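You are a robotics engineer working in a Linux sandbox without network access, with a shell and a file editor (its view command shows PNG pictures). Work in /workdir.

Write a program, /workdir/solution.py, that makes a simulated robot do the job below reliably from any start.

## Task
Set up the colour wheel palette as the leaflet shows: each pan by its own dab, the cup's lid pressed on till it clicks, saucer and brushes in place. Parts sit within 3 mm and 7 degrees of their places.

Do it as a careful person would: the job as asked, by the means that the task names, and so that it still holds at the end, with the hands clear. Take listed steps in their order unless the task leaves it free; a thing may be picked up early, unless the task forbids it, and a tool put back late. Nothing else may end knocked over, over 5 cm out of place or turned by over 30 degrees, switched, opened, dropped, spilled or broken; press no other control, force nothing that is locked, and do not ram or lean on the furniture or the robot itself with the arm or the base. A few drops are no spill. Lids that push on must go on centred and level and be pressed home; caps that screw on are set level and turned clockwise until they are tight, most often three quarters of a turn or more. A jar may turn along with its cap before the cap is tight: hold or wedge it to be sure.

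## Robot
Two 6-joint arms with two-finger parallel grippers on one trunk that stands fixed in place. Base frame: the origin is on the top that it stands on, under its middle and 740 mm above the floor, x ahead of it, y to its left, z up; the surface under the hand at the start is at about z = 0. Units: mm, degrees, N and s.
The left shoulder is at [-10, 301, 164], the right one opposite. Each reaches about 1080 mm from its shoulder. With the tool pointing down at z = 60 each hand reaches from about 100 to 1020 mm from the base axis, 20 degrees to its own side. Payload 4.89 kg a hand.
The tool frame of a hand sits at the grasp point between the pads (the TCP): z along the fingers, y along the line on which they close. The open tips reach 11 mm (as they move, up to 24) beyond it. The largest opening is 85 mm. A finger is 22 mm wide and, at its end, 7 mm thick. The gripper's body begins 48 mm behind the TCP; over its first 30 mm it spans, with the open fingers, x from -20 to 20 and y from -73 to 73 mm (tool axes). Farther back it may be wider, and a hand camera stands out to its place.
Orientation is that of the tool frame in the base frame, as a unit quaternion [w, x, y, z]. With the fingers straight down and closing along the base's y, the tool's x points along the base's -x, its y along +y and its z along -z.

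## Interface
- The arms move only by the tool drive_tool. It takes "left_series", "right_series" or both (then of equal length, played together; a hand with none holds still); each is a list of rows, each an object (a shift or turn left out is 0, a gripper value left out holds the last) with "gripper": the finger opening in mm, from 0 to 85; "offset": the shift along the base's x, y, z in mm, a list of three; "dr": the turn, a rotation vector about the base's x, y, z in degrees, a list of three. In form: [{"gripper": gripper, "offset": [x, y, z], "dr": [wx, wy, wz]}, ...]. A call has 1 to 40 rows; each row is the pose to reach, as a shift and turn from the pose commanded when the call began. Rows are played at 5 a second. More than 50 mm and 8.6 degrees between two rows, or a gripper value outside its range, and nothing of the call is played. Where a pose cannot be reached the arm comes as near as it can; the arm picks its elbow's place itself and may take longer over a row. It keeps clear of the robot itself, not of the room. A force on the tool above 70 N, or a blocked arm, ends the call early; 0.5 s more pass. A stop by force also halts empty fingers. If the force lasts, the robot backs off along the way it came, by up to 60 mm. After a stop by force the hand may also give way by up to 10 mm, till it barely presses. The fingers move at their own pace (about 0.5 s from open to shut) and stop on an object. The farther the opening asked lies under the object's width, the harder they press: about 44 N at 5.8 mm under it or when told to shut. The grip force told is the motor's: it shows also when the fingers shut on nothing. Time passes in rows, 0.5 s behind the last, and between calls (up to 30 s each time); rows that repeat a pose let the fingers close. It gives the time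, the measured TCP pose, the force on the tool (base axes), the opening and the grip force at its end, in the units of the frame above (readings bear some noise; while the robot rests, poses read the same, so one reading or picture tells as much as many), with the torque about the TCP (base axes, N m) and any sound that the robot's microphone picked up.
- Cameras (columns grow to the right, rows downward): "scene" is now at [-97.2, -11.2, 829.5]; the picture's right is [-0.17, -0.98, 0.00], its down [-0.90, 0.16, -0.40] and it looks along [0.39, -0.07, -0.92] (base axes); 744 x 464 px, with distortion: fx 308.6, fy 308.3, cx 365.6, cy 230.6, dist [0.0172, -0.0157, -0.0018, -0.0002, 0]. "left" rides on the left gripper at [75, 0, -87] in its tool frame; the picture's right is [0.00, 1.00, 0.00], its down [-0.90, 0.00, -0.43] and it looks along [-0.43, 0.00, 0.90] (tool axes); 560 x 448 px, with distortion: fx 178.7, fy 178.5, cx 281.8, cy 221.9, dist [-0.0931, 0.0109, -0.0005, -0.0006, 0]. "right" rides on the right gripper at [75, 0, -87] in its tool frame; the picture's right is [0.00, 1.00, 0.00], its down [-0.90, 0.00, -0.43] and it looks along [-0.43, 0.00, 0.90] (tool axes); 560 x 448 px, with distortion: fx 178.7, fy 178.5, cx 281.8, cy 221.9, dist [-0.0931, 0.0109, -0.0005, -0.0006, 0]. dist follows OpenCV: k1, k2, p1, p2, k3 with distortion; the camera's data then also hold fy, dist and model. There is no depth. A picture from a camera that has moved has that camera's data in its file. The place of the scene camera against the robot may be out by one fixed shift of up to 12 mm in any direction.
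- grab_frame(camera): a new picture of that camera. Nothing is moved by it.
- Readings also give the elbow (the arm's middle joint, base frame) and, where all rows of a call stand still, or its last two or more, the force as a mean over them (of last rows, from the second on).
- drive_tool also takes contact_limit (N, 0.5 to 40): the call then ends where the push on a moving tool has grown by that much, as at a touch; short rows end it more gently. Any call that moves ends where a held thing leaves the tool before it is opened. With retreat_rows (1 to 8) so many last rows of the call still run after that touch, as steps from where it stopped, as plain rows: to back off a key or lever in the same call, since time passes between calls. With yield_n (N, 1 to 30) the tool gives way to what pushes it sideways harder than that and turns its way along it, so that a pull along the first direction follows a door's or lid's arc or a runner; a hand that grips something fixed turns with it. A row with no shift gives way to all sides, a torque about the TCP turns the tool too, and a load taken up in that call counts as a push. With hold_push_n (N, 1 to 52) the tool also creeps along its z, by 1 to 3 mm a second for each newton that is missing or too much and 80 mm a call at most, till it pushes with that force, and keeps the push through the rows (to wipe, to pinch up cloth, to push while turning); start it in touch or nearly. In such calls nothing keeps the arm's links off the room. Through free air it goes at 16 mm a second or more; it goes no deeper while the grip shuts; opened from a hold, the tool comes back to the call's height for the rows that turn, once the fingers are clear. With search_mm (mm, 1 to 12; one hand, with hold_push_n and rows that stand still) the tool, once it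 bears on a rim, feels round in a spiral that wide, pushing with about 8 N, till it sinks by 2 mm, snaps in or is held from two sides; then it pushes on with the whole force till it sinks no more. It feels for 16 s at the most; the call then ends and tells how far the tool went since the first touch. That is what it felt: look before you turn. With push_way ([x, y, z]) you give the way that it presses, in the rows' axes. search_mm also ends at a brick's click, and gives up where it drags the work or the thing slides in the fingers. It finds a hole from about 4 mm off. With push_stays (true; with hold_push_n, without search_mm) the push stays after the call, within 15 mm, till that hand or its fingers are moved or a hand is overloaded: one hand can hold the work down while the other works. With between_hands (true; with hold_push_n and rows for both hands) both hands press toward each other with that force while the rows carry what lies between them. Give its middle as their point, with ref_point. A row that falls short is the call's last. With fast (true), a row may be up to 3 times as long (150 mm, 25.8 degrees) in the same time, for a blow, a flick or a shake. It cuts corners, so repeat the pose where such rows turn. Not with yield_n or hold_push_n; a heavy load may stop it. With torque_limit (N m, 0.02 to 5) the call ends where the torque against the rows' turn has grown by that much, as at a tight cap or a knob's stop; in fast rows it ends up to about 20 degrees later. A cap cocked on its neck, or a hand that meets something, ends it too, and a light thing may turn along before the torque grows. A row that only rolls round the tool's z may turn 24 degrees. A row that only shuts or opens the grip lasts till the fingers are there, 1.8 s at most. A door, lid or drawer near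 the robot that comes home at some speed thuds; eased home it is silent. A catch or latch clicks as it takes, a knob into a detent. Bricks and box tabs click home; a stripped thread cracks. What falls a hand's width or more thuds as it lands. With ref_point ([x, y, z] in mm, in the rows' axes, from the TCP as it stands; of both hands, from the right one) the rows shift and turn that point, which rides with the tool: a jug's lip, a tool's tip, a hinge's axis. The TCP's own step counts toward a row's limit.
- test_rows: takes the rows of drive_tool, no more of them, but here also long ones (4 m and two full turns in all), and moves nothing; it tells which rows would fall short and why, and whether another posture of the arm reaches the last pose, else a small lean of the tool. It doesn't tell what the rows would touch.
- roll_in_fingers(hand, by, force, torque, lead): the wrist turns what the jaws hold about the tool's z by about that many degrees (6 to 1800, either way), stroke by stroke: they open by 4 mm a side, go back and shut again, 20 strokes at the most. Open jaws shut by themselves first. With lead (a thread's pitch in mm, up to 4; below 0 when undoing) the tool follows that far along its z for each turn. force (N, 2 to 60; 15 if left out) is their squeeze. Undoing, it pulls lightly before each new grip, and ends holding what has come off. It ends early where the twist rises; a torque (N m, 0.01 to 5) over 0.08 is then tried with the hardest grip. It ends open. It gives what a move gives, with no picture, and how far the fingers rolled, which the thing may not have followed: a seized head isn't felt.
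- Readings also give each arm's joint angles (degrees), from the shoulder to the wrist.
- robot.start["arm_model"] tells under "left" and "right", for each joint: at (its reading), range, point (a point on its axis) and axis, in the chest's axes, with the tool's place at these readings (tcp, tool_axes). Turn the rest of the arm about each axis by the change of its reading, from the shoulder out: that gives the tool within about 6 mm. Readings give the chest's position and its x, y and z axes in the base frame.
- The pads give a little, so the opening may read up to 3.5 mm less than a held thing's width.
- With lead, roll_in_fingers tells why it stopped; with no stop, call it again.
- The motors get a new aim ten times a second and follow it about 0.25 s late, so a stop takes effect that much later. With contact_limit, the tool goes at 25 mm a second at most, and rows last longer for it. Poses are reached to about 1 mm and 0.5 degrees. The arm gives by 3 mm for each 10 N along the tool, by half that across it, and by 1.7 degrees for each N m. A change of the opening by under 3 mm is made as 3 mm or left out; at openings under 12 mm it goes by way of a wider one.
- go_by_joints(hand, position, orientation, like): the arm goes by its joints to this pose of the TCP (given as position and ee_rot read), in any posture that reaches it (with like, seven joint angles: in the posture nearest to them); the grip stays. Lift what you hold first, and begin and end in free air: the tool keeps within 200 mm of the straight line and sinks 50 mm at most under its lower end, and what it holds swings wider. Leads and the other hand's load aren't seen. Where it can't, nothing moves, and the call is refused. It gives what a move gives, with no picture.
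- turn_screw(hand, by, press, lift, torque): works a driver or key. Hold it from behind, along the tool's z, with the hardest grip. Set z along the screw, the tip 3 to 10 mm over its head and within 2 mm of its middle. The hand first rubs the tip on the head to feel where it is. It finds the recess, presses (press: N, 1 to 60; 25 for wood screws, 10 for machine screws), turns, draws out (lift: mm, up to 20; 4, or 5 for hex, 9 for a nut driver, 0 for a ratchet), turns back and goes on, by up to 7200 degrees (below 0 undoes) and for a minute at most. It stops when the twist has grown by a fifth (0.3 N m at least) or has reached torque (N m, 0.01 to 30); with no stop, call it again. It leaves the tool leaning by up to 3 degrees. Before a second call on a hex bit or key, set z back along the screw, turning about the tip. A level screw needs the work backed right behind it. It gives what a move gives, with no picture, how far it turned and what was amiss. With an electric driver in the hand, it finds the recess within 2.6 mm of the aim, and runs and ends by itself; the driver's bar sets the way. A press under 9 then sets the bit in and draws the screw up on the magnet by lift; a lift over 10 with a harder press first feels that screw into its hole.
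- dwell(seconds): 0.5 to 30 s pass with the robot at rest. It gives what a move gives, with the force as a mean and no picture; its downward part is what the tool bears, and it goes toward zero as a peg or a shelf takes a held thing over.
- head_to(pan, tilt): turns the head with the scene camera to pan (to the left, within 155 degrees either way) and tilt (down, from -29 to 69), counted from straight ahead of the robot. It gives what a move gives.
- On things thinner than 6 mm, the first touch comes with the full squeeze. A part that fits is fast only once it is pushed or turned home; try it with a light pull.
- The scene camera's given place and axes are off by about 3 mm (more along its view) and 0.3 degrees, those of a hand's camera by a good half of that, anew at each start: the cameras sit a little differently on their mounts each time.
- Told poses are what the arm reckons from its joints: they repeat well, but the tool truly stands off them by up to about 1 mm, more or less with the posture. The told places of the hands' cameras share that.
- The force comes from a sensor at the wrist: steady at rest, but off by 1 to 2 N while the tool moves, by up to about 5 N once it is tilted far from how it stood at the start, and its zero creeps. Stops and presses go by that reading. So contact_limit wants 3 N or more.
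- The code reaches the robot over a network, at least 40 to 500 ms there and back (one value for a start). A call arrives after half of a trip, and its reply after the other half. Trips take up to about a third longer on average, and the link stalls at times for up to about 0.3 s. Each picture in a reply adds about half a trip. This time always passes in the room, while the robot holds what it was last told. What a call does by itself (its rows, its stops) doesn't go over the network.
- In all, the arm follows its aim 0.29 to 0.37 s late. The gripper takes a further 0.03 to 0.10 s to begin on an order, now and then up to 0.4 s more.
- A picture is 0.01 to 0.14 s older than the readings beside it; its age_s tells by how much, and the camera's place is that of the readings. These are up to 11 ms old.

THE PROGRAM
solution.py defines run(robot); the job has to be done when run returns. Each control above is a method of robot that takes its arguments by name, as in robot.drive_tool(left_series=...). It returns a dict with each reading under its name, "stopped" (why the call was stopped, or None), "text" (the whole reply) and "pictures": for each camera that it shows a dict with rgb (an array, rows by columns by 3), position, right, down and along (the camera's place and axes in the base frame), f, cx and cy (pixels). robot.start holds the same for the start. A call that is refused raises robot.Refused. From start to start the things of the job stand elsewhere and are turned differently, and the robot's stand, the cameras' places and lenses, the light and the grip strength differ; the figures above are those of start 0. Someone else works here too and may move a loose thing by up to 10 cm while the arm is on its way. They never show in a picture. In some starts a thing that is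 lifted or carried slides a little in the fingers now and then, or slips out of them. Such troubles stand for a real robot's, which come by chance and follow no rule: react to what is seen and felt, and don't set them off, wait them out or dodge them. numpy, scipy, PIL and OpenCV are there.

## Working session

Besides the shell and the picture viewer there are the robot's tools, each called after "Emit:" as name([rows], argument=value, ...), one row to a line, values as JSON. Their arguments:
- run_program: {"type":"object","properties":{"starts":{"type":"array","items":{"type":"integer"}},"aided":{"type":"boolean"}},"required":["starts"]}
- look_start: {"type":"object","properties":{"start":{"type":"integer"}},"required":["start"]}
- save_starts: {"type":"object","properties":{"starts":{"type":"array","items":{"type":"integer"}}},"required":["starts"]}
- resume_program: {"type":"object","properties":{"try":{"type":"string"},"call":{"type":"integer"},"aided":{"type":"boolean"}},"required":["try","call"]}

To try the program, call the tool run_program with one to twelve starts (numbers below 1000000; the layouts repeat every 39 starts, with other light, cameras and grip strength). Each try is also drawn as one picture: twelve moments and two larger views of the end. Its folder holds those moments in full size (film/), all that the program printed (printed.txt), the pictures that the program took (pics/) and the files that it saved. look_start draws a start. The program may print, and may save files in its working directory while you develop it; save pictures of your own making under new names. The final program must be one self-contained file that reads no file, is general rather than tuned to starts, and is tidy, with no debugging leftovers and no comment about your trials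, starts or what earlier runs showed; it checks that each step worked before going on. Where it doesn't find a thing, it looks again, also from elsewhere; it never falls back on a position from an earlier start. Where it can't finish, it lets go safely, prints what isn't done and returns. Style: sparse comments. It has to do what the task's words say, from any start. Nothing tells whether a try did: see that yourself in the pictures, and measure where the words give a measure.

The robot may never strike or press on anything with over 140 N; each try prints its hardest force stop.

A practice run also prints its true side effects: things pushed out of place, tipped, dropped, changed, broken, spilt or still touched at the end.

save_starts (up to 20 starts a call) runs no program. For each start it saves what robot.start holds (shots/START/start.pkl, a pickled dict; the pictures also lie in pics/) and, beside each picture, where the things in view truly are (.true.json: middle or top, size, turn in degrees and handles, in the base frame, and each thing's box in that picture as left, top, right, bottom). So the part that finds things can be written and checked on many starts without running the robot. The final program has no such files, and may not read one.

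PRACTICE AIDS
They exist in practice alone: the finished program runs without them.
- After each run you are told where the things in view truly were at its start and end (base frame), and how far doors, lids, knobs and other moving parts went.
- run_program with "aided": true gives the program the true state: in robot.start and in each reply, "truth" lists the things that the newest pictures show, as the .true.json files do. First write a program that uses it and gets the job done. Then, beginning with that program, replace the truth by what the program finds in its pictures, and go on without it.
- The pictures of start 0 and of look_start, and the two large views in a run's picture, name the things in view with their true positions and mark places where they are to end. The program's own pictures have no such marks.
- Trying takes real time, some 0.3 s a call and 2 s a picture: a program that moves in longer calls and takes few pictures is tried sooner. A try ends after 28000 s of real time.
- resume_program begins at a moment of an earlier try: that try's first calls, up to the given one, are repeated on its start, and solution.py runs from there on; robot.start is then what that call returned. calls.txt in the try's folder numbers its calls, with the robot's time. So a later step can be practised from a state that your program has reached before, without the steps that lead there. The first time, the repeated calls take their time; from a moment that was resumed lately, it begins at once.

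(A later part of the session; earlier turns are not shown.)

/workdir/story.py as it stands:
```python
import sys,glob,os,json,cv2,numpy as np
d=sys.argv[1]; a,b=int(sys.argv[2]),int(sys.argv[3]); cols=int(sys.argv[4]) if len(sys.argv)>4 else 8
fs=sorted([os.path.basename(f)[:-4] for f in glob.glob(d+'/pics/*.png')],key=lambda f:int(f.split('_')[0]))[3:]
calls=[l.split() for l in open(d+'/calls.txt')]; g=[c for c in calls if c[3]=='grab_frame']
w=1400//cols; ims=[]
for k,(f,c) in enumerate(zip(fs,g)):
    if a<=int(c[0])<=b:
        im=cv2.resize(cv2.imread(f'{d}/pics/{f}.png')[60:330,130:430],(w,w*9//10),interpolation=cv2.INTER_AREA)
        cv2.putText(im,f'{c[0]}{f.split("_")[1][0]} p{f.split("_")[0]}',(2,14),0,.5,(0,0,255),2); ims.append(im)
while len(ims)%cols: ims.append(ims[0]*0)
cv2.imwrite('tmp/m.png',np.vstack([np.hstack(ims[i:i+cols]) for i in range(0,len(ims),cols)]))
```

View /workdir/tmp/endm.png

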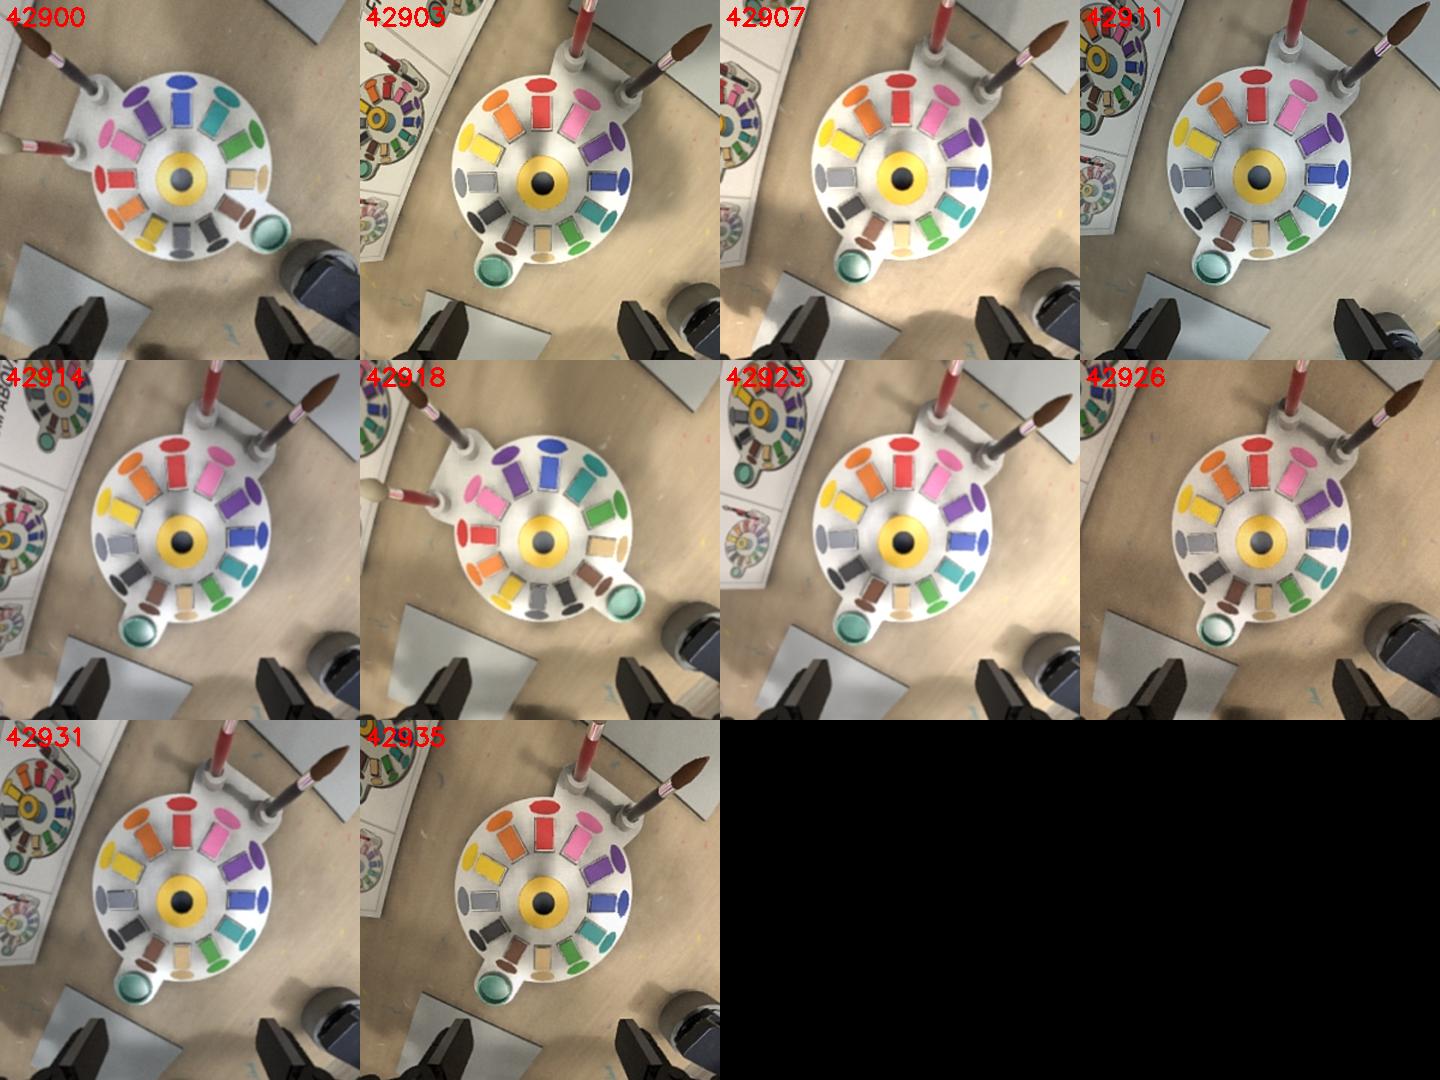

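```bash
cd /workdir && sed -n 1,720p solution.py
```

```text
"""Sets up the colour wheel palette: twelve pans, the cup with its lid, the saucer and two brushes."""
import re

import cv2
import numpy as np
from scipy.optimize import linear_sum_assignment
from scipy.spatial.transform import Rotation

UP = np.array([0., 0., 1.])
DOWN = np.diag([-1., 1., -1.])


# ---------------------------------------------------------------- geometry

def norm(v):
    return np.linalg.norm(v, axis=-1)


def unit(v):
    return v / np.maximum(norm(v), 1e-9)[..., None]


def dot(a, b):
    return (a * b).sum(-1)


def rotation(v):
    return Rotation.from_rotvec(np.array(v, float), degrees=True).as_matrix()


def rotvec(R):
    return Rotation.from_matrix(R).as_rotvec(degrees=True)


def yawed(angle):
    return rotation(np.multiply.outer(angle, UP))


def frame(p=(0, 0, 0), R=np.eye(3)):
    p = np.asarray(p, float)
    T = np.zeros(np.broadcast_shapes(p.shape[:-1], R.shape[:-2]) + (4, 4))
    T[..., :3, :3], T[..., :3, 3], T[..., 3, 3] = R, p, 1
    return T


def inverse(T):
    return np.linalg.inv(T)


def apply(T, points):
    return np.asarray(points, float) @ T[:3, :3].T + T[:3, 3]


def shifted(T, by):
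    return frame(T[..., :3, 3] + by, T[..., :3, :3])


def angle_between(a, b):
    return np.degrees(np.arccos(np.clip(dot(unit(a), unit(b)), -1, 1)))


def swing(a, b):
    """Rotation vector of the shortest turn from direction a to direction b."""
    return unit(np.cross(a, b)) * angle_between(a, b)


def heading(v):
    return np.degrees(np.arctan2(v[..., 1], v[..., 0]))


def wrap(angle, period=360):
    return (angle + period / 2) % period - period / 2


def tool_pose(q):
    """Pose from (x, y, z, yaw, lean about x, lean about y); all zero angles point straight down."""
    q = np.asarray(q, float)
    lean = rotation(q[..., [4, 5, 5]] * [1, 1, 0])
    return frame(q[..., :3], lean @ yawed(q[..., 3]) @ DOWN)


def ring(radius, z=0., count=24):
    a = np.arange(count) * 2 * np.pi / count
    return np.c_[radius * np.cos(a), radius * np.sin(a), np.full(count, float(z))]


# ---------------------------------------------------------------- robot model

def fingertip(width):
    """How far the fingertips reach beyond the TCP at this opening."""
    return np.sqrt(57.15 ** 2 - (width / 2 - 5) ** 2) - 32.6


def hand_balls(width):
    """The hand with its camera as balls (x, y, z, radius) in the tool frame."""
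    tip, half = fingertip(width), width / 2
    balls = [(0, 0, -76, 28), (0, 0, -115, 42), (0, 0, -158, 45), (0, 0, -200, 45), (76, 0, -108, 26)]
    balls += [(-46, y, z, 12.5) for y in (-13, 0, 13) for z in (-98, -112)]
    for s in (-1, 1):
        balls += [(x, s * (half + 3.5), tip - back, 4.2) for x in (-7.5, 0, 7.5) for back in (3.5, 14)]
        balls += [(0, s * (half + 8), tip - 27, 11), (0, s * (half + 18), tip - 48, 17), (0, s * 50, -72, 21)]
    return np.array(balls, float)


def segment_distance(p, a, b):
    t = np.clip(dot(p - a, b - a) / dot(b - a, b - a), 0, 1)
    return norm(p - a - t[..., None] * (b - a))


def block(at, top, radius=0., half=(0., 0.), yaw=0.):
    """An upright obstacle whose footprint is a rectangle grown by radius."""
    return (at[0], at[1], np.cos(np.radians(yaw)), np.sin(np.radians(yaw)), half[0], half[1], radius, top)


def block_distance(p, blocks):
    x, y, c, s, hx, hy, radius, top = np.array(blocks, np.float32).T
    p = p.astype(np.float32)
    dx, dy, dz = p[..., :1] - x, p[..., 1:2] - y, p[..., 2:] - top
    u, v = abs(dx * c + dy * s) - hx, abs(dy * c - dx * s) - hy
    side = np.hypot(np.maximum(u, 0), np.maximum(v, 0)) + np.minimum(np.maximum(u, v), 0) - radius
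    return (np.hypot(np.maximum(side, 0), np.maximum(dz, 0)) + np.minimum(np.maximum(side, dz), 0)).min(-1)


class Posture:
    """Where the links of one arm (side 1 left, -1 right) are for an array of tool poses."""

    def __init__(self, side, T):
        x, y, z, p = (T[:, :3, k] for k in range(4))
        base = np.array([60., 420. * side, 164.])
        flange = p - 242 * z
        span = norm((flange - base)[:, :2])
        self.pan = heading(flange - base) + side * np.degrees(np.arcsin(np.minimum(134 / span, 1)))
        out = yawed(self.pan)[:, :, 0]
        inward = side * np.cross(out, UP)
        axis = unit(side * np.cross(inward, z))
        wrist = flange - 100 * axis
        reach, height = dot(wrist - base, out), wrist[:, 2] - base[2]
        bend = np.arccos(np.clip((reach ** 2 + height ** 2 - 425 ** 2 - 392 ** 2) / (2 * 425 * 392), -1, 1))
        lift = np.arctan2(reach, height) - np.arctan2(392 * np.sin(bend), 425 + 392 * np.cos(bend))
        elbow = base + 425 * (np.sin(lift)[:, None] * out + np.cos(lift)[:, None] * UP)
        self.roll = np.degrees(np.arctan2(dot(y, axis), -dot(x, axis)))
        self.room = 6 * np.min([172 - abs(self.roll), 163 - np.degrees(bend), np.degrees(bend) - 10,
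                                (span - 140) / 6, 70 - abs(angle_between(z, inward) - 90)], 0)
        fore = wrist - 127 * inward
        self.wrist = np.stack([flange, flange + 35 * axis, wrist], 1)
        self.forearm = np.stack([wrist - 64 * inward] + [fore + t * (elbow - fore) for t in (0, .2, .4, .6, .8)], 1)
        self.bars = [(base + 60 * inward, base + 150 * inward, 63), (base + 137 * inward, elbow + 137 * inward, 88)]


STAND = [block((60, y), top, radius) for y in (-420, 420) for top, radius in ((76, 103), (217, 85))]
STAND += [block((0, 0), 52, 55), block((0, 0), 170, 28)]
CAMERA = np.array([75., 0, -87, 1])
MAST = np.array([[10., 0, 100], [-100., 0, 830]])


# ---------------------------------------------------------------- pictures

def cuboid(xs, ys, zs):
    return np.array([(x, y, z) for x in xs for y in ys for z in zs], float)


def plane(xs, ys, z):
    return np.stack(np.broadcast_arrays(xs[None], ys[:, None], z), -1)


class View:
    """A picture with its camera; arm is the one that carries the camera, if any."""

    def __init__(self, picture, arm=None):
        self.rgb = cv2.GaussianBlur(picture['rgb'].astype(np.float32), (0, 0), .45)
        u, _, v = np.linalg.svd(np.array([picture[key] for key in ('right', 'down', 'along')], float))
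        self.axes, self.place, self.arm = u @ v, np.array(picture['position'], float), arm
        self.focal = np.array([picture['f'], picture.get('fy', picture['f'])])
        self.centre = np.array([picture['cx'], picture['cy']])
        self.dist = np.array(picture.get('dist', [0] * 5), float)
        self.open = np.zeros(self.rgb.shape[:2], np.uint8)
        self.open[3:-3, 3:-3] = 1
        if arm:
            self.tool = arm.pose
            self.mask_fingers(arm.reading('opening'))

    def mask_fingers(self, width):
        tip, half = fingertip(width), width / 2 + 1
        for s in (-1, 1):
            finger = cuboid((-11.5, 11.5), (s * half, s * (half + 7.5)), (tip - 42, tip + .5))
            links = np.array([(18, half + 8, tip - 40), (14, half + 24, tip - 48), (-14, half + 24, tip - 44),
                              (-14, half + 8, tip - 26), (-20, half, tip - 42), (20, half, tip - 42),
                              (16, half + 36, -66), (25, half + 36, -95), (25, 10, -95)]) * [1, s, 1]
            for points in (finger, links):
                self.mask(apply(self.tool, points))
        self.mask(apply(self.tool, np.vstack([cuboid([12], (-32, 32), [-47]), cuboid([40], (-40, 40), [-92])])))

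    def mask(self, points):
        cv2.fillConvexPoly(self.open, cv2.convexHull(self.project(points).round().astype(np.int32)), 0)

    @property
    def origin(self):
        return self.place + self.tool[:3, :3] @ self.arm.camera_shift if self.arm else self.place

    def project(self, points):
        local = (points - self.origin) @ self.axes.T
        xy = local[..., :2] / np.maximum(local[..., 2:], norm(local[..., :2])[..., None] / 3 + 1e-6)
        x, y = xy[..., 0], xy[..., 1]
        r = np.minimum(x * x + y * y, 5)
        k1, k2, p1, p2, k3 = self.dist
        gain = 1 + r * (k1 + r * (k2 + r * k3))
        bent = [x * gain + 2 * p1 * x * y + p2 * (r + 2 * x * x), y * gain + p1 * (r + 2 * y * y) + 2 * p2 * x * y]
        return np.stack(bent, -1) * self.focal + self.centre

    @staticmethod
    def lookup(image, uv, how):
        uv = uv.astype(np.float32)
        flat = uv.reshape(-1, uv.shape[-2], 2)
        return cv2.remap(image, flat, None, how).reshape(uv.shape[:-1] + image.shape[2:])

    def colours(self, uv):
        return self.lookup(self.rgb, uv, cv2.INTER_LINEAR) / np.float32(self.arm.white if self.arm else 1)

    def sees(self, uv):
        return self.lookup(self.open, uv, cv2.INTER_NEAREST) > 0

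    def sample(self, points):
        uv = self.project(points)
        return self.colours(uv), self.sees(uv)

    def overexposed(self, points):
        return np.median(self.lookup(self.rgb, self.project(points), cv2.INTER_LINEAR).max(-1)) > 248

    def scale(self, point):
        """Pixels per mm at that point."""
        return self.focal[0] / norm(point - self.origin)

    def top_view(self, xs, ys, z):
        return self.sample(plane(xs, ys, z))

    def edges(self, uv, normals, reach, slope):
        """Along each normal, the offset and strength of the best edge; slope rates colour steps."""
        steps = np.arange(-reach - 1, reach + 1.01, 1 / 3)
        line = uv[:, None] + steps[None, :, None] * normals[:, None]
        colours = self.colours(line)
        strength = slope(colours[:, :-4], colours[:, 4:])
        steps = steps[2:-2]
        left, middle, right = strength[:, :-2], strength[:, 1:-1], strength[:, 2:]
        tops = np.where((middle >= left) & (middle >= right), middle, 0)
        best = (np.arange(len(uv)), (tops * (1 - .5 * (steps[1:-1] / (reach + 1)) ** 2)).argmax(1))
        curve = np.minimum(left[best] - 2 * middle[best] + right[best], -1e-9)
        offset = steps[1:-1][best[1]] + np.clip((left[best] - right[best]) / curve / 2, -1, 1) / 3
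        seen = self.sees(uv) & self.sees(uv + normals * (offset[:, None] + 1))
        return offset, np.maximum(tops[best], 0), seen


def whitening(inner, outer):
    """How much whiter it gets from the inner colour to the outer one."""
    return (outer.min(-1) - inner.min(-1)) / (inner.mean(-1) + outer.mean(-1) + 30) * 2


def tint(rgb):
    """Colour without its brightness, as two opponent channels."""
    r, g, b = np.moveaxis(rgb / (rgb.sum(-1, keepdims=True) + 25), -1, 0)
    return np.stack([(2 * r - g - b) / 2, (g - b) * .866], -1)


def shades(rgb):
    """Tint and log brightness, weighted so that distances between colours compare."""
    return np.concatenate([2.5 * tint(rgb), np.log(rgb.mean(-1, keepdims=True) + 20)], -1)


def hue_match(rgb, hue, full):
    """0 to 1: how far the colour leans toward the hue (an angle); 1 from the saturation full on."""
    along, across = np.moveaxis(tint(rgb) @ yawed(hue)[:2, :2], -1, 0)
    return np.clip((along - 2 * abs(across)) / full, 0, 1)


def seen_colours(views, points):
    return np.vstack([rgb[seen] for rgb, seen in (view.sample(points) for view in views)])


def peaks(score, xs, ys, count, apart):
    """The highest places of a map as (value, x, y, index), at least apart cells from each other."""
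    score, found = np.array(score, np.float32), []
    for _ in range(count):
        j, i = np.unravel_index(score.argmax(), score.shape)
        found.append((score[j, i], xs[i], ys[j], (j, i)))
        cv2.circle(score, (int(i), int(j)), apart, -9, -1)
    return found


def fit_edges(views, outline, start, raters, reaches, prior, floor=.03):
    """Moves a model until its outlines lie on edges in the views.

    outline(view, x) gives the image normals and a function that maps parameters to the outline's pixels.
    Returns the parameters and, for each view, how well each visible outline point is backed by an edge.
    """
    x = np.array(start, float)
    for reach in reaches:
        matches = []
        for view, slope in zip(views, raters):
            pixels, normals, unit_length = outline(view, x)
            uv = pixels(x)
            span = max(reach * unit_length, 1.4)
            offset, strength, seen = view.edges(uv, normals, span, slope)
            weight = seen * strength / (strength + floor)
            matches.append((pixels, normals, uv + offset[:, None] * normals, weight, seen, span))
        for _ in range(3):
            def misses(x):
                return np.concatenate([dot(m[0](x) - m[2], m[1]) for m in matches] + [prior(x)])

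            miss = misses(x)
            slopes = np.stack([(misses(x + d) - miss) * 100 for d in np.eye(len(x)) / 100], 1)
            weights = np.concatenate([m[3] / (1 + (dot(m[0](x) - m[2], m[1]) * 3.5 / m[5]) ** 2) for m in matches])
            weighted = slopes.T * np.r_[weights, np.ones(len(miss) - len(weights))]
            x = x - np.linalg.solve(weighted @ slopes + .003 * np.eye(len(x)), weighted @ miss)
    return x, [(m[3] * np.exp(-(dot(m[0](x) - m[2], m[1]) / .8) ** 2))[m[4]] for m in matches]


# ---------------------------------------------------------------- the palette

PAINTS = {  # in the leaflet's order: direction on the wheel, hue, saturation, lightness against the surroundings
    'red': (30, 0, .35, -.3), 'orange': (60, 24, .31, -.12), 'yellow': (90, 51, .27, .03),
    'blue': (300, -130, .26, -.27), 'purple': (330, -90, .175, -.27), 'pink': (0, -30, .14, .12),
    'beige': (210, 39, .106, .13), 'green': (240, 116, .205, -.35), 'teal': (270, -178, .21, -.2),
    'grey': (120, -131, .026, -.12), 'black': (150, -127, .01, -.77), 'brown': (180, 19, .165, -.5)}
EMPTY_WELL, BARE_WHITE = (38, .028, -.3), (0, 0., .35)
PALETTE_TOP, WELL_FLOOR, SOCKET_TOP = 15., 9., 36.
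DAB = (99.5, 6.9, 16.3)


def palette_outline():
    """Points and outward normals of the dabs' rims in the palette's frame."""
    circle = ring(1, count=14)
    points = [(circle * [DAB[1], DAB[2], 0] + [DAB[0], 0, PALETTE_TOP]) @ yawed(a).T for a in range(0, 360, 30)]
    normals = [unit(circle * [DAB[2], DAB[1], 0]) @ yawed(a).T for a in range(0, 360, 30)]
    return np.vstack(points), np.vstack(normals)


def flat_pose(x):
    return frame([x[0], x[1], 0], yawed(x[2]))


def spot_palette(view):
    """Rough place and turn of the wheel of dabs, with a score."""
    step = 3.
    xs, ys = np.arange(30, 600, step), np.arange(-480, 420, step)
    rgb, seen = view.top_view(xs, ys, PALETTE_TOP)
    colour = cv2.GaussianBlur(tint(rgb), (0, 0), 1.)
    colour = (colour - cv2.GaussianBlur(colour, (0, 0), 7.)) * seen[..., None]
    maps = []
    for angle, hue, saturation, _ in PAINTS.values():
        if saturation > .13:
            along, across = np.moveaxis(colour @ yawed(hue)[:2, :2], -1, 0)
            match = np.clip((along - abs(across)) / .06, 0, 1).astype(np.float32)
            maps.append((angle, np.pad(cv2.GaussianBlur(match, (0, 0), 1.), 40)))
    best = (0, None)
    for yaw in range(0, 360, 4):
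        total = 0
        for angle, match in maps:
            i, j = 40 + np.round(yawed(yaw + angle)[:2, 0] * DAB[0] / step).astype(int)
< truncated lines 358-416 >
...:3] - R @ pivot, R)


def leaving(colour):
    """Rates steps out of a patch of that colour, whether lit or shaded."""
    own = tint(colour)

    def slope(inner, outer):
        before, after, lighter = norm(tint(inner) - own), norm(tint(outer) - own), whitening(inner, outer)
        step = np.maximum(lighter, -lighter / 2) + 3 * (after - before)
        return step / (1 + (before / (.04 + .35 * norm(own))) ** 2)

    return slope


def mismatch(looks, paint, spread):
    hue, saturation, lightness = paint
    along, across = looks[:2] @ yawed(hue)[:2, :2]
    return norm(np.array([(along - saturation) / max(.012 + .25 * min(along, saturation), .02),
                          across / (.012 + .06 * saturation), (looks[2] - lightness) / spread]))


def mean_backing(backing):
    return np.nansum(backing) / max(np.isfinite(backing).sum(), 1)


def crisp(slope):
    """The slope without soft shadow edges, averaged along the outline."""
    def rate(inner, outer):
        steps = slope(inner, outer)
        return cv2.blur(steps - .7 * cv2.blur(steps, (13, 1), borderType=cv2.BORDER_REPLICATE), (1, 3))

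    return rate


def best_turns(rate, layers, seens, angles):
    """Rates each top view turned by each angle; gives the best mean rating per cell and the angle that had it."""
    rows, columns = seens[0].shape
    big, maps = int(np.hypot(rows, columns)), []
    for angle in angles:
        turn = cv2.getRotationMatrix2D((columns / 2, rows / 2), angle, 1)
        turn[:, 2] += (big - columns) / 2, (big - rows) / 2
        total = 0
        for image, seen in zip(layers, seens):
            score = rate(cv2.warpAffine(np.float32(image), turn, (big, big)))
            score = cv2.warpAffine(score, turn, (columns, rows), flags=cv2.WARP_INVERSE_MAP)
            total = total + cv2.dilate(score, np.ones((3, 3))) * seen
        maps.append(total / np.maximum(sum(seens), 1.3))
    return cv2.GaussianBlur(np.max(maps, 0), (0, 0), .8), np.array(angles)[np.argmax(maps, 0)]


def spot_rectangles(views, xs, ys, z, half):
    """Rated poses at which the views show an even rectangle of those half sides with sharp, straight edges."""
    a, b = np.round(np.array(half) / (xs[1] - xs[0])).astype(int)
    kernel = np.array([[-.5, 0, 1, 0, -.5]])

    def size_of(image):
        return np.sqrt(cv2.transform(image * image, np.ones((1, 3))))

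    def rate(image):
        ends = cv2.filter2D(cv2.blur(image, (1, 3)), -1, kernel)
        flanks = cv2.filter2D(cv2.blur(image, (3, 1)), -1, kernel.T)
        busy = size_of(ends) + size_of(flanks)
        inside = cv2.blur(busy, (2 * a - 11, max(2 * b - 11, 1))) * 1.3 + .006
        sides = []
        for bend, axis, window, slack, offset in ((ends, 1, (1, 2 * b - 5), (1, 3), a),
                                                  (flanks, 0, (2 * a - 7, 1), (3, 1), b)):
            line = cv2.dilate(size_of(cv2.blur(bend, window)), np.ones(slack))
            clutter = cv2.dilate(cv2.blur(busy, window), np.ones(slack))
            sides += [np.roll(line, s, axis) / (np.roll(clutter, s, axis) + inside) for s in (-offset, offset)]
        return np.sqrt(np.sqrt(np.prod(np.array(sides) + .1, 0))) - .1

    tops, seens = zip(*(view.top_view(xs, ys, z) for view in views))
    best, angles = best_turns(rate, [shades(rgb) for rgb in tops], seens, range(0, 180, 10))
    return [(score, frame([x, y, z], yawed(angles[at]))) for score, x, y, at in peaks(best, xs, ys, 70, 17)]


class Part:
    """A thing to be placed. Its frame sits in the middle of its underside; pose is where it was last known to be."""
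    size = solid = balls = lows = None
    seat_turns = range(0, 360, 20)
    radius, squeeze, depth, level_bonus = 0, 4.5, PALETTE_TOP - WELL_FLOOR, .03
    least_slant, pushes, roll_axis, play = 0, (4, 7), 0, 2.8

    def __init__(self, name, seat):
        self.name, self.seat, self.size = name, seat, np.array(self.size, float)
        self.pose, self.views, self.lost, self.done = None, [], True, False
        self.misses, self.hunches, self.tried_grips = [], [], []

    def found(self, T, views):
        self.pose, self.views, self.lost, self.hunches = T, list(views), False, []

    def follow_hunch(self, least):
        rating, *sighting = max(self.hunches + [(least,)], key=lambda hunch: hunch[0])
        if rating > least:
            self.found(*sighting)

    def missed(self):
        self.lost = True
        self.misses.append(self.middle(self.pose)[:2])

    def doubted(self, T):
        """Whether the part was believed to be there twice before, and was not."""
        return sum(norm(self.middle(T)[:2] - miss) < 16 for miss in self.misses) > 1

    @staticmethod
    def upright(T):
        return T[2, 2] > .65

    def middle(self, T):
        return apply(T, UP * self.size[2] / 2)

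    def rest(self, T):
        """The frame and the size of the part as it lies: z is the axis that is most nearly up."""
        k = abs(T[2, :3]).argmax()
        z, x = np.eye(3)[k] * np.sign(T[2, k]), np.eye(3)[int(k == 0)]
        turn = np.c_[x, np.cross(z, x), z]
        size = self.size @ abs(turn)
        return frame(UP * self.size[2] / 2 - z * size[2] / 2, turn), size

    def tilt(self, T):
        return angle_between((T @ self.rest(T)[0])[:3, 2], UP)

    def twist(self, T, other):
        return 0 if self.radius else abs(wrap(heading(T[:3, 0]) - heading(other[:3, 0]), 180))

    def levelled(self, T):
        return moved(T, np.r_[0, 0, 0, swing((T @ self.rest(T)[0])[:3, 2], UP)], self.solid.mean(0))

    def lowest(self, T):
        return (apply(T, self.balls[:, :3])[:, 2] - self.balls[:, 3]).min()

    def blocks(self):
        middle, yaw = self.middle(self.pose), heading((self.pose @ self.rest(self.pose)[0])[:3, 0])
        points, size = apply(self.pose, self.balls[:, :3]), self.balls[0, 3]
        reach = (points - middle) @ yawed(yaw)[:, :2]
        if self.round_now():
            return [block(middle, points[:, 2].max() + size, norm(reach).max() + size)]
        return [block(middle, points[:, 2].max() + size, size, abs(reach).max(0), yaw)]

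    def round_now(self):
        return self.radius > 0 and abs(self.pose[2, 2]) > .65

    def heights(self):
        """How far above its underside the fingertips may be when they grip it as it lies."""
        return self.lows if self.round_now() or not self.radius else (self.radius - 4.5, self.radius - 3)

    @property
    def above(self):
        return self.rest(self.pose)[1][2] - self.heights()[0] + 14

    def grips(self, level):
        """Ways to hold the part as it lies: costs, tool poses in its frame, widths, openings, and which are exact.

        Level 0 holds it nearly straight, 1 leans the hand, and 2 and 3 also grip it askew or off its middle.
        """
        rest, size = self.rest(self.pose)
        leans = range(-36, 66, (4, 4, 5, 10)[level]) if level else range(-16, 17, 8)
        odd = ([0], [0], (-1, 0, 1), (-2, -1, 0, 1, 2))[level]
        turns = range(0, 360, (60 if level > 1 else 20) if self.round_now() else 90)
        lean, turn, low, shift, skew, roll = (
            a.ravel() for a in np.meshgrid(leans, turns, self.heights(), np.unique(np.sign(odd)), odd, odd))
        width, length = np.where(turn % 180 == 0, size[[1, 0], None], size[:2, None])
        sin, uneven = np.sin(np.radians(lean)), width / 2 * np.sin(np.radians(12 * abs(roll)))
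        low = np.maximum(low, uneven + 1.5)
        R = rotation(np.outer(lean, [0, 1, 0])) @ DOWN
        tip = np.c_[shift * (0 if self.round_now() else np.minimum(.29 * length, 16)) - 11 * sin, 0 * sin,
                    low - 2 * abs(lean) / 65 + 11 * abs(sin) - 10]
        wrist = frame(10 * UP, yawed(turn + 16 * skew) @ rotation(np.outer(roll, [12, 0, 0])))
        reach = fingertip(np.minimum(width, 85) - 2)
        tools = rest @ wrist @ frame(tip - reach[:, None] * R[:, :, 2], R)
        over_rim = tools[:, 2, 3] + reach * tools[:, 2, 2] - 11 * abs(tools[:, 2, 0]) - min(self.depth, self.lows[0])
        slant = angle_between(tools[:, :3, 2], -UP)
        righted = (tools[:, 2, :3] @ (rotation(np.outer(range(-35, 66, 5), [0, 1, 0])) @ DOWN)[:, 2].T).max(1)
        askew = (1 - abs(tools[:, self.roll_axis, 1])) * (not self.upright(self.pose))
        cost = (5 * askew + slant / (3 if self.round_now() else 8) + 12 * (1 - righted) + (low - low.min()) / 2
                + 2.5 * abs(shift) + 2 * abs(skew) + 3 * abs(roll))
        exact = (skew == 0) & (roll == 0) & (slant < 47) & (over_rim > -2)
        sound = (width < 60) & (low + uneven < size[2] - 4.6)
        return [a[sound] for a in (cost, tools, width, width + 12 + 8 * abs(skew), exact)]

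    def awkward(self, T):
        """The cost of being put down in that attitude."""
        tilt = angle_between(T[:3, 2], UP)
        return tilt / 6 if tilt < 28 else 10 + self.tilt(T) / 3 + tilt / 15

    def spot_fallen(self, views, area, ground):
        return []

    def recognised(self, views, T, seat):
        """Whether the thing seen at the pose T, in or by the part's seat, has the part's colour."""
        return self.coloured(views, T) > .5

    def contour(self, view, T):
        return silhouette(view, T, self.solid)

    def fit(self, views, start, reaches, prior):
        """The pose near start that fits the views, and the outline's backing in each view."""
        pivot, spin = self.solid.mean(0), start[:3, 2] * self.radius

        def outline(view, x):
            points, normals = self.contour(view, moved(start, x, pivot))

            def pixels(x):
                return view.project(apply(moved(start, x, pivot), points)) + (x[6] - .4) * normals

            return pixels, normals, view.scale(apply(start, pivot))

        x, backing = fit_edges(views, outline, np.zeros(7), [crisp(self.slope([v], start)) for v in views], reaches,
                               lambda x: np.r_[prior(moved(start, x, pivot)), x[6] * 3, x[3:6] @ spin])
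        return moved(start, x, pivot), backing

    def measure(self, views, start, reaches=WIDE):
        """Fits the part as lying level and as lying tilted; gives the better pose and its backing per view."""
        axis, height, results = self.rest(start)[0][:3, 2], self.middle(start)[2], []
        level_bonus, play = self.level_bonus if self.upright(start) else .1, 8 if len(views) > 1 else 1
        for T, freedom, bonus in ((self.levelled(start), .01, level_bonus), (start, .7, 0)):
            T, backing = self.fit(views, T, reaches,
                                  lambda T: np.r_[(self.middle(T)[2] - height) / play, T[:2, :3] @ axis / freedom])
            results.append((np.mean(np.concatenate([[0]] + backing)) + bonus, T, backing))
        _, T, backing = max(results, key=lambda result: result[0])
        return T, np.array([b.mean() if len(b) > 8 else np.nan for b in backing])


class Pan(Part):
    size = (34, 22, 16)
    solid = cuboid((-15.7, 15.7), (-9.7, 9.7), (12.5, 15.5))
    cake = cuboid(np.linspace(-11, 11, 6), (-5, 0, 5), [15.5])
    dab = cuboid((25, 27.5, 30), range(-8, 9, 4), [PALETTE_TOP - WELL_FLOOR])
    body = cuboid((-17, 17), (-11, 11), (0, 12))
    balls = np.c_[cuboid((-14, 0, 14), (-8, 8), (3, 13)), np.full(12, 3.5)]
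    seat_turns, lows = (0, 180), (6, 8, 9.5)
    attitudes = [rotation([roll, 0, 0]) @ yawed(yaw)
                 for roll, yaw in ((0, 0), (90, 0), (-90, 0), (180, 0), (90, 90), (-90, 90))]

    def __init__(self, colour, on_deck):
        angle, *self.paint = PAINTS[colour]
        self.on_deck = on_deck
        super().__init__(colour + ' pan', frame(R=yawed(angle)) @ frame([72, 0, WELL_FLOOR]))

    @property
    def roll_axis(self):
        return int(abs(self.pose[2, 0]) > .65)

    def top_face(self, T):
        return self.body[np.argsort(apply(T, self.body)[:, 2])[4:]]

    def contour(self, view, T):
        return silhouette(view, T, self.solid if self.upright(T) else self.top_face(T))

    def colour(self, views, T):
        """The colour of the paint, or of the body's upper face if the pan has fallen over."""
        if self.upright(T):
            points = self.cake
        else:
            face = self.top_face(T)
            points = np.vstack([face * t + face.mean(0) * (1 - t) for t in (.15, .3, .45, .6)])
        rgb = seen_colours(views, apply(T, points))
        rgb = rgb[np.argsort(rgb.max(1))][:max((rgb.max(1) < 235).sum(), len(rgb) // 3)]
        return np.median(rgb, 0) if len(rgb) else np.ones(3)

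    def slope(self, views, T):
        return leaving(self.colour(views, T)) if self.upright(T) else lambda inner, outer: whitening(outer, inner)

    def looks(self, views, T):
        """Tint of the paint, and its lightness against the surroundings."""
        colour = self.colour(views, T)
        around = seen_colours(views, ring(30) + self.middle(T) * [1, 1, 0] + UP * MAT).mean(1)
        return np.r_[tint(colour), np.log((colour.mean() + 5) / (np.median(np.r_[around, 150]) + 5))]

    def coloured(self, views, T):
        looks = self.looks(views, T)
        if self.upright(T):
            return 1.3 - self.unlike(looks, T, .45) / 5
        return 1.1 - mismatch(looks, BARE_WHITE, .3) / 6 + (self.paint_edge(views, T) - .3) / 2 * (T[2, 2] > -.7)

    def recognised(self, views, T, seat):
        """Overexposed paint loses its colour, but still looks like the dab beside it."""
        def like_dab(view):
            dab = seen_colours([view], apply(seat, self.dab))
            return len(dab) > 5 and norm(tint(np.median(dab, 0)) - tint(self.colour([view], T))) < .065

        glaring = [view for view in views if self.upright(T) and view.overexposed(apply(T, self.cake))]
        return super().recognised(views, T, seat) or any(like_dab(view) for view in glaring)

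    def paint_edge(self, views, T):
        """0 to 1: how well the strip of paint shows beside the upper wall of a pan that has fallen over."""
        long_side, _, up = self.rest(T)[0][:3, :3].T
        edge = (np.outer(np.linspace(-.75, .75, 9), long_side) + up) * [15.7, 9.7, 0]
        rgb = seen_colours(views, apply(T, np.vstack([edge + z * UP for z in (13.5, 14.5)])))
        hue, saturation, lightness = self.paint
        expected = np.r_[2.5 * saturation * yawed(hue)[:2, 0], (lightness - BARE_WHITE[2]) / 3]
        step = (shades(rgb) - shades(self.colour(views, T))) * [1, 1, 1 / 3] / dot(expected, expected)
        along = step @ expected
        across = norm(step * norm(expected) - np.outer(along, unit(expected)))
        return np.clip(along - across, 0, 1).sum() / max(len(rgb), 1)

    def laid(self, T, attitude):
        """The pose in which the pan lies where it is at T, but in another attitude."""
        other = frame(R=yawed(heading((T @ self.rest(T)[0])[:3, 0])) @ attitude)
        aside = (self.middle(T) - self.middle(other)) * [1, 1, 0]
        return shifted(other, aside + (self.lowest(T) - self.lowest(other)) * UP)

    def measure(self, views, start, reaches=WIDE):
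        if self.upright(start):
```

```bash
cd /workdir && sed -n 720,790p solution.py; sed -n 358,416p solution.py; python3 story.py runs/070_start42923 345 470 7; ls; ls src
```

```text
        if self.upright(start):
            return Part.measure(self, views, start, reaches)
        starts = [start] + [self.laid(start, attitude) for attitude in self.attitudes]
        return max((Part.measure(self, views, T, reaches) for T in starts),
                   key=lambda found: 2 * mean_backing(found[1]) + min(self.coloured(views, found[0]), 1.1))

    def spot_fallen(self, views, area, ground):
        found = []
        for k, half, height in ((1, (17, 6.3), 22), (3, (17, 11), 16), (4, (11, 6.3), 34)):
            turn = frame(R=self.attitudes[k])
            for score, face in spot_rectangles(views, *area(1.25), ground + height, half):
                T = face @ turn @ frame(-self.top_face(turn).mean(0))
                found.append((score - mismatch(self.looks(views, T), BARE_WHITE, .3) / 12, T))
        return found

    def unlike(self, looks, T, spread=.27):
        """How unlike this pan's paint those looks at the pose T are; about 1 is usual."""
        own, rival = mismatch(looks, self.paint, spread), mismatch(looks, BARE_WHITE, .25)
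        if self.on_deck(T[:3, 3]):
            rival = min(rival, mismatch(looks, EMPTY_WELL, .17))
        return own + 3 * (rival + 1 < own)


class Round(Part):
    """The cup and the saucer; they are measured by the inner edge of their rims."""

    def __init__(self, name, seat, radius, height, rim, low, hues, saturation):
        self.size, self.radius, self.lows = (2 * radius, 2 * radius, height), radius, (low, low + 3)
        self.hues, self.saturation, self.solid = hues, saturation, ring(rim, height, 40)
        self.balls = np.c_[np.vstack([ring(radius - 4, z, 8) for z in (4, height - 4)]), np.full(16, 4.5)]
        super().__init__(name, seat)

    def slope(self, views, T):
        return whitening

    def likeness(self, rgb):
        return np.max([hue_match(rgb, hue, self.saturation) for hue in self.hues], 0)

    def coloured(self, views, T):
        rgb = seen_colours(views, apply(T, ring(19, self.size[2])))
        return self.likeness(rgb).sum() / max(len(rgb), 1)

    def spot(self, views, area, ground):
        """Rated places where the views show a ring of this part's colour and size."""
        xs, ys = area(2.)
        radius = norm(plane(*[np.arange(-44, 44.1, 2)] * 2, 0))
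        band, outside = (radius > 14) & (radius < 24), (radius > 35) & (radius < 44)
        kernel, total, count = band / band.sum() - .6 * outside / outside.sum(), 0, 0
        for view in views:
            rgb, seen = view.top_view(xs, ys, self.size[2] + ground)
            total = total + cv2.filter2D(self.likeness(rgb) * seen, -1, kernel) * seen
            count = count + seen
        total = total / np.maximum(count, 1.3)
        return [(score, frame([x, y, ground])) for score, x, y, _ in peaks(total, xs, ys, 6, 15)]


class Saucer(Round):
    def __init__(self, on_deck):
        self.on_deck = on_deck
        super().__init__('saucer', frame([-136, 0, WELL_FLOOR]), 24, 18, 21, 7.5, [168], .05)

    def slope(self, views, T):
        """On the palette, where the glaze inside mirrors the light, rates steps onto the rim's own colour."""
        rgb, inside = (seen_colours(views, apply(T, np.vstack([ring(r, self.size[2], 36) for r in radii])))
                       for radii in (np.linspace(18, 27, 5), (9, 15)))
        if not (len(rgb) and self.on_deck(T[:3, 3])):
            return whitening
        rim = np.median(rgb[np.argsort(rgb[:, 0] - rgb[:, 1])[:len(rgb) // 8 + 1]], 0)

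        def rate(inner, outer):
            before, after = norm(shades(inner) - shades(rim)), norm(shades(outer) - shades(rim))
            total = total + match[j:j + len(ys), i:i + len(xs)]
        j, i = np.unravel_index(total.argmax(), total.shape)
        if total[j, i] / len(maps) > best[0]:
            best = (total[j, i] / len(maps), np.array([xs[i], ys[j], yaw]))
    return best


def fit_palette(views, start, reaches=(7, 4, 2, 1), arm=None):
    """Refines the palette's (x, y, yaw); given an arm, also where its camera really sits."""
    points, normals = palette_outline()

    def outline(view, x):
        def pixels(x):
            shift = view.tool[:3, :3] @ x[4:] if arm else 0
            return view.project(apply(flat_pose(x), points + x[3] * normals) - shift)

        along = pixels(x + np.eye(len(x))[3]) - pixels(x)
        ahead = view.project(apply(flat_pose(x), points + np.cross(UP, normals)))
        across = unit(ahead - view.project(apply(flat_pose(x), points)))[:, ::-1] * [1, -1]
        return pixels, across * np.sign(dot(across, along))[:, None], view.scale(np.r_[x[:2], 0])

    x, backing = fit_edges(views, outline, np.r_[start, np.zeros(4 if arm else 1)], [whitening] * len(views),
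                           reaches, lambda x: x[3:] * [1, .05, .05, .05][:len(x) - 3], floor=.05)
    return x, np.concatenate(backing)


def white_balance(views, palette):
    """The colour cast of the views, from the brighter unclipped parts of the palette's white hub."""
    hub = apply(palette, np.vstack([ring(radius, PALETTE_TOP, 36) for radius in (33, 40, 47)]))
    rgb = seen_colours(views, hub)
    rgb = rgb[np.argsort(rgb.max(1))][:max((rgb.max(1) < 222).sum(), 20)]
    rgb = rgb[len(rgb) // 2:] + 1
    return np.median(rgb / rgb.mean(1, keepdims=True), 0)


# ---------------------------------------------------------------- the parts

MAT = 6.
WIDE, NARROW = (7, 5, 3, 2, 1, 1), (4, 3, 2, 1, 1)


def silhouette(view, T, solid, spacing=2.2):
    """Points of a convex solid (in its own frame) on its outline in the view, with the outward image normals."""
    uv = view.project(apply(T, solid))
    order = cv2.convexHull(uv.astype(np.float32), returnPoints=False)[:, 0]
    order = np.r_[order, order[0]]
    length = np.r_[0, np.cumsum(norm(np.diff(uv[order], axis=0)))]
    count = int(np.clip(length[-1] / spacing, 24, 70))
    at = np.interp((np.arange(count) + .5) / count * length[-1], length, np.arange(len(order)))
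    below = np.minimum(at.astype(int), len(order) - 2)
    a, b, t = order[below], order[below + 1], (at - below)[:, None]
    normals = unit(uv[b] - uv[a])[:, ::-1] * [1, -1]
    return solid[a] * (1 - t) + solid[b] * t, normals * np.sign(dot(normals, uv[a] - uv.mean(0)))[:, None]


def moved(T, x, pivot):
    """The pose T, turned by x[3:6] about its point pivot and shifted by x[:3]."""
    R = rotation(x[3:6]) @ T[:3, :3]
    return frame(apply(T, pivot) + x[:3] - R @ pivot, R)
__pycache__
an_reach.py
base.py
build.sh
cam.py
chk.py
crops.py
dev.py
ds.py
e.py
ed.py
endm.py
fit0.py
fit_reach.py
fit_reach2.py
kin0.py
lg.sh
lib.py
mk.sh
mont.py
pics
rp.py
runs
shots
solution.py
src
start0
story.py
t1.py
t2.py
t_222.py
t_7818.py
t_beside.py
t_bind.py
t_br.py
t_br2.py
t_cal.py
t_cal2.py
t_cal3.py
t_chain.py
t_col.py
t_col2.py
t_colfit.py
t_colplot.py
t_colstat.py
t_dab.py
t_dab2.py
t_dim.py
t_end.py
t_end2.py
t_f3.py
t_fall.py
t_feas.py
t_feas2.py
t_fit.py
t_fit2.py
t_fit3.py
t_hist.py
t_home.py
t_id.py
t_lid.py
t_lid2.py
t_lid3.py
t_lid4.py
t_lid5.py
t_pal.py
t_pan.py
t_pan2.py
t_pan3.py
t_pan4.py
t_rev.py
t_rev2.py
t_round.py
t_s1.py
t_s2.py
t_s3.py
t_s4.py
t_s5.py
t_s6.py
t_s7.py
t_sau.py
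t_seat.py
t_show.py
t_show2.py
t_side.py
t_spot.py
t_st.py
t_swap.py
t_swap2.py
t_when.py
tmp
tr.py
v1.py
v2.py
a_geom.py
b_palette.py
b_parts.py
b_view.py
c_arm.py
d_job.py
x_collect.py
x_dev.py
x_drop.py
```

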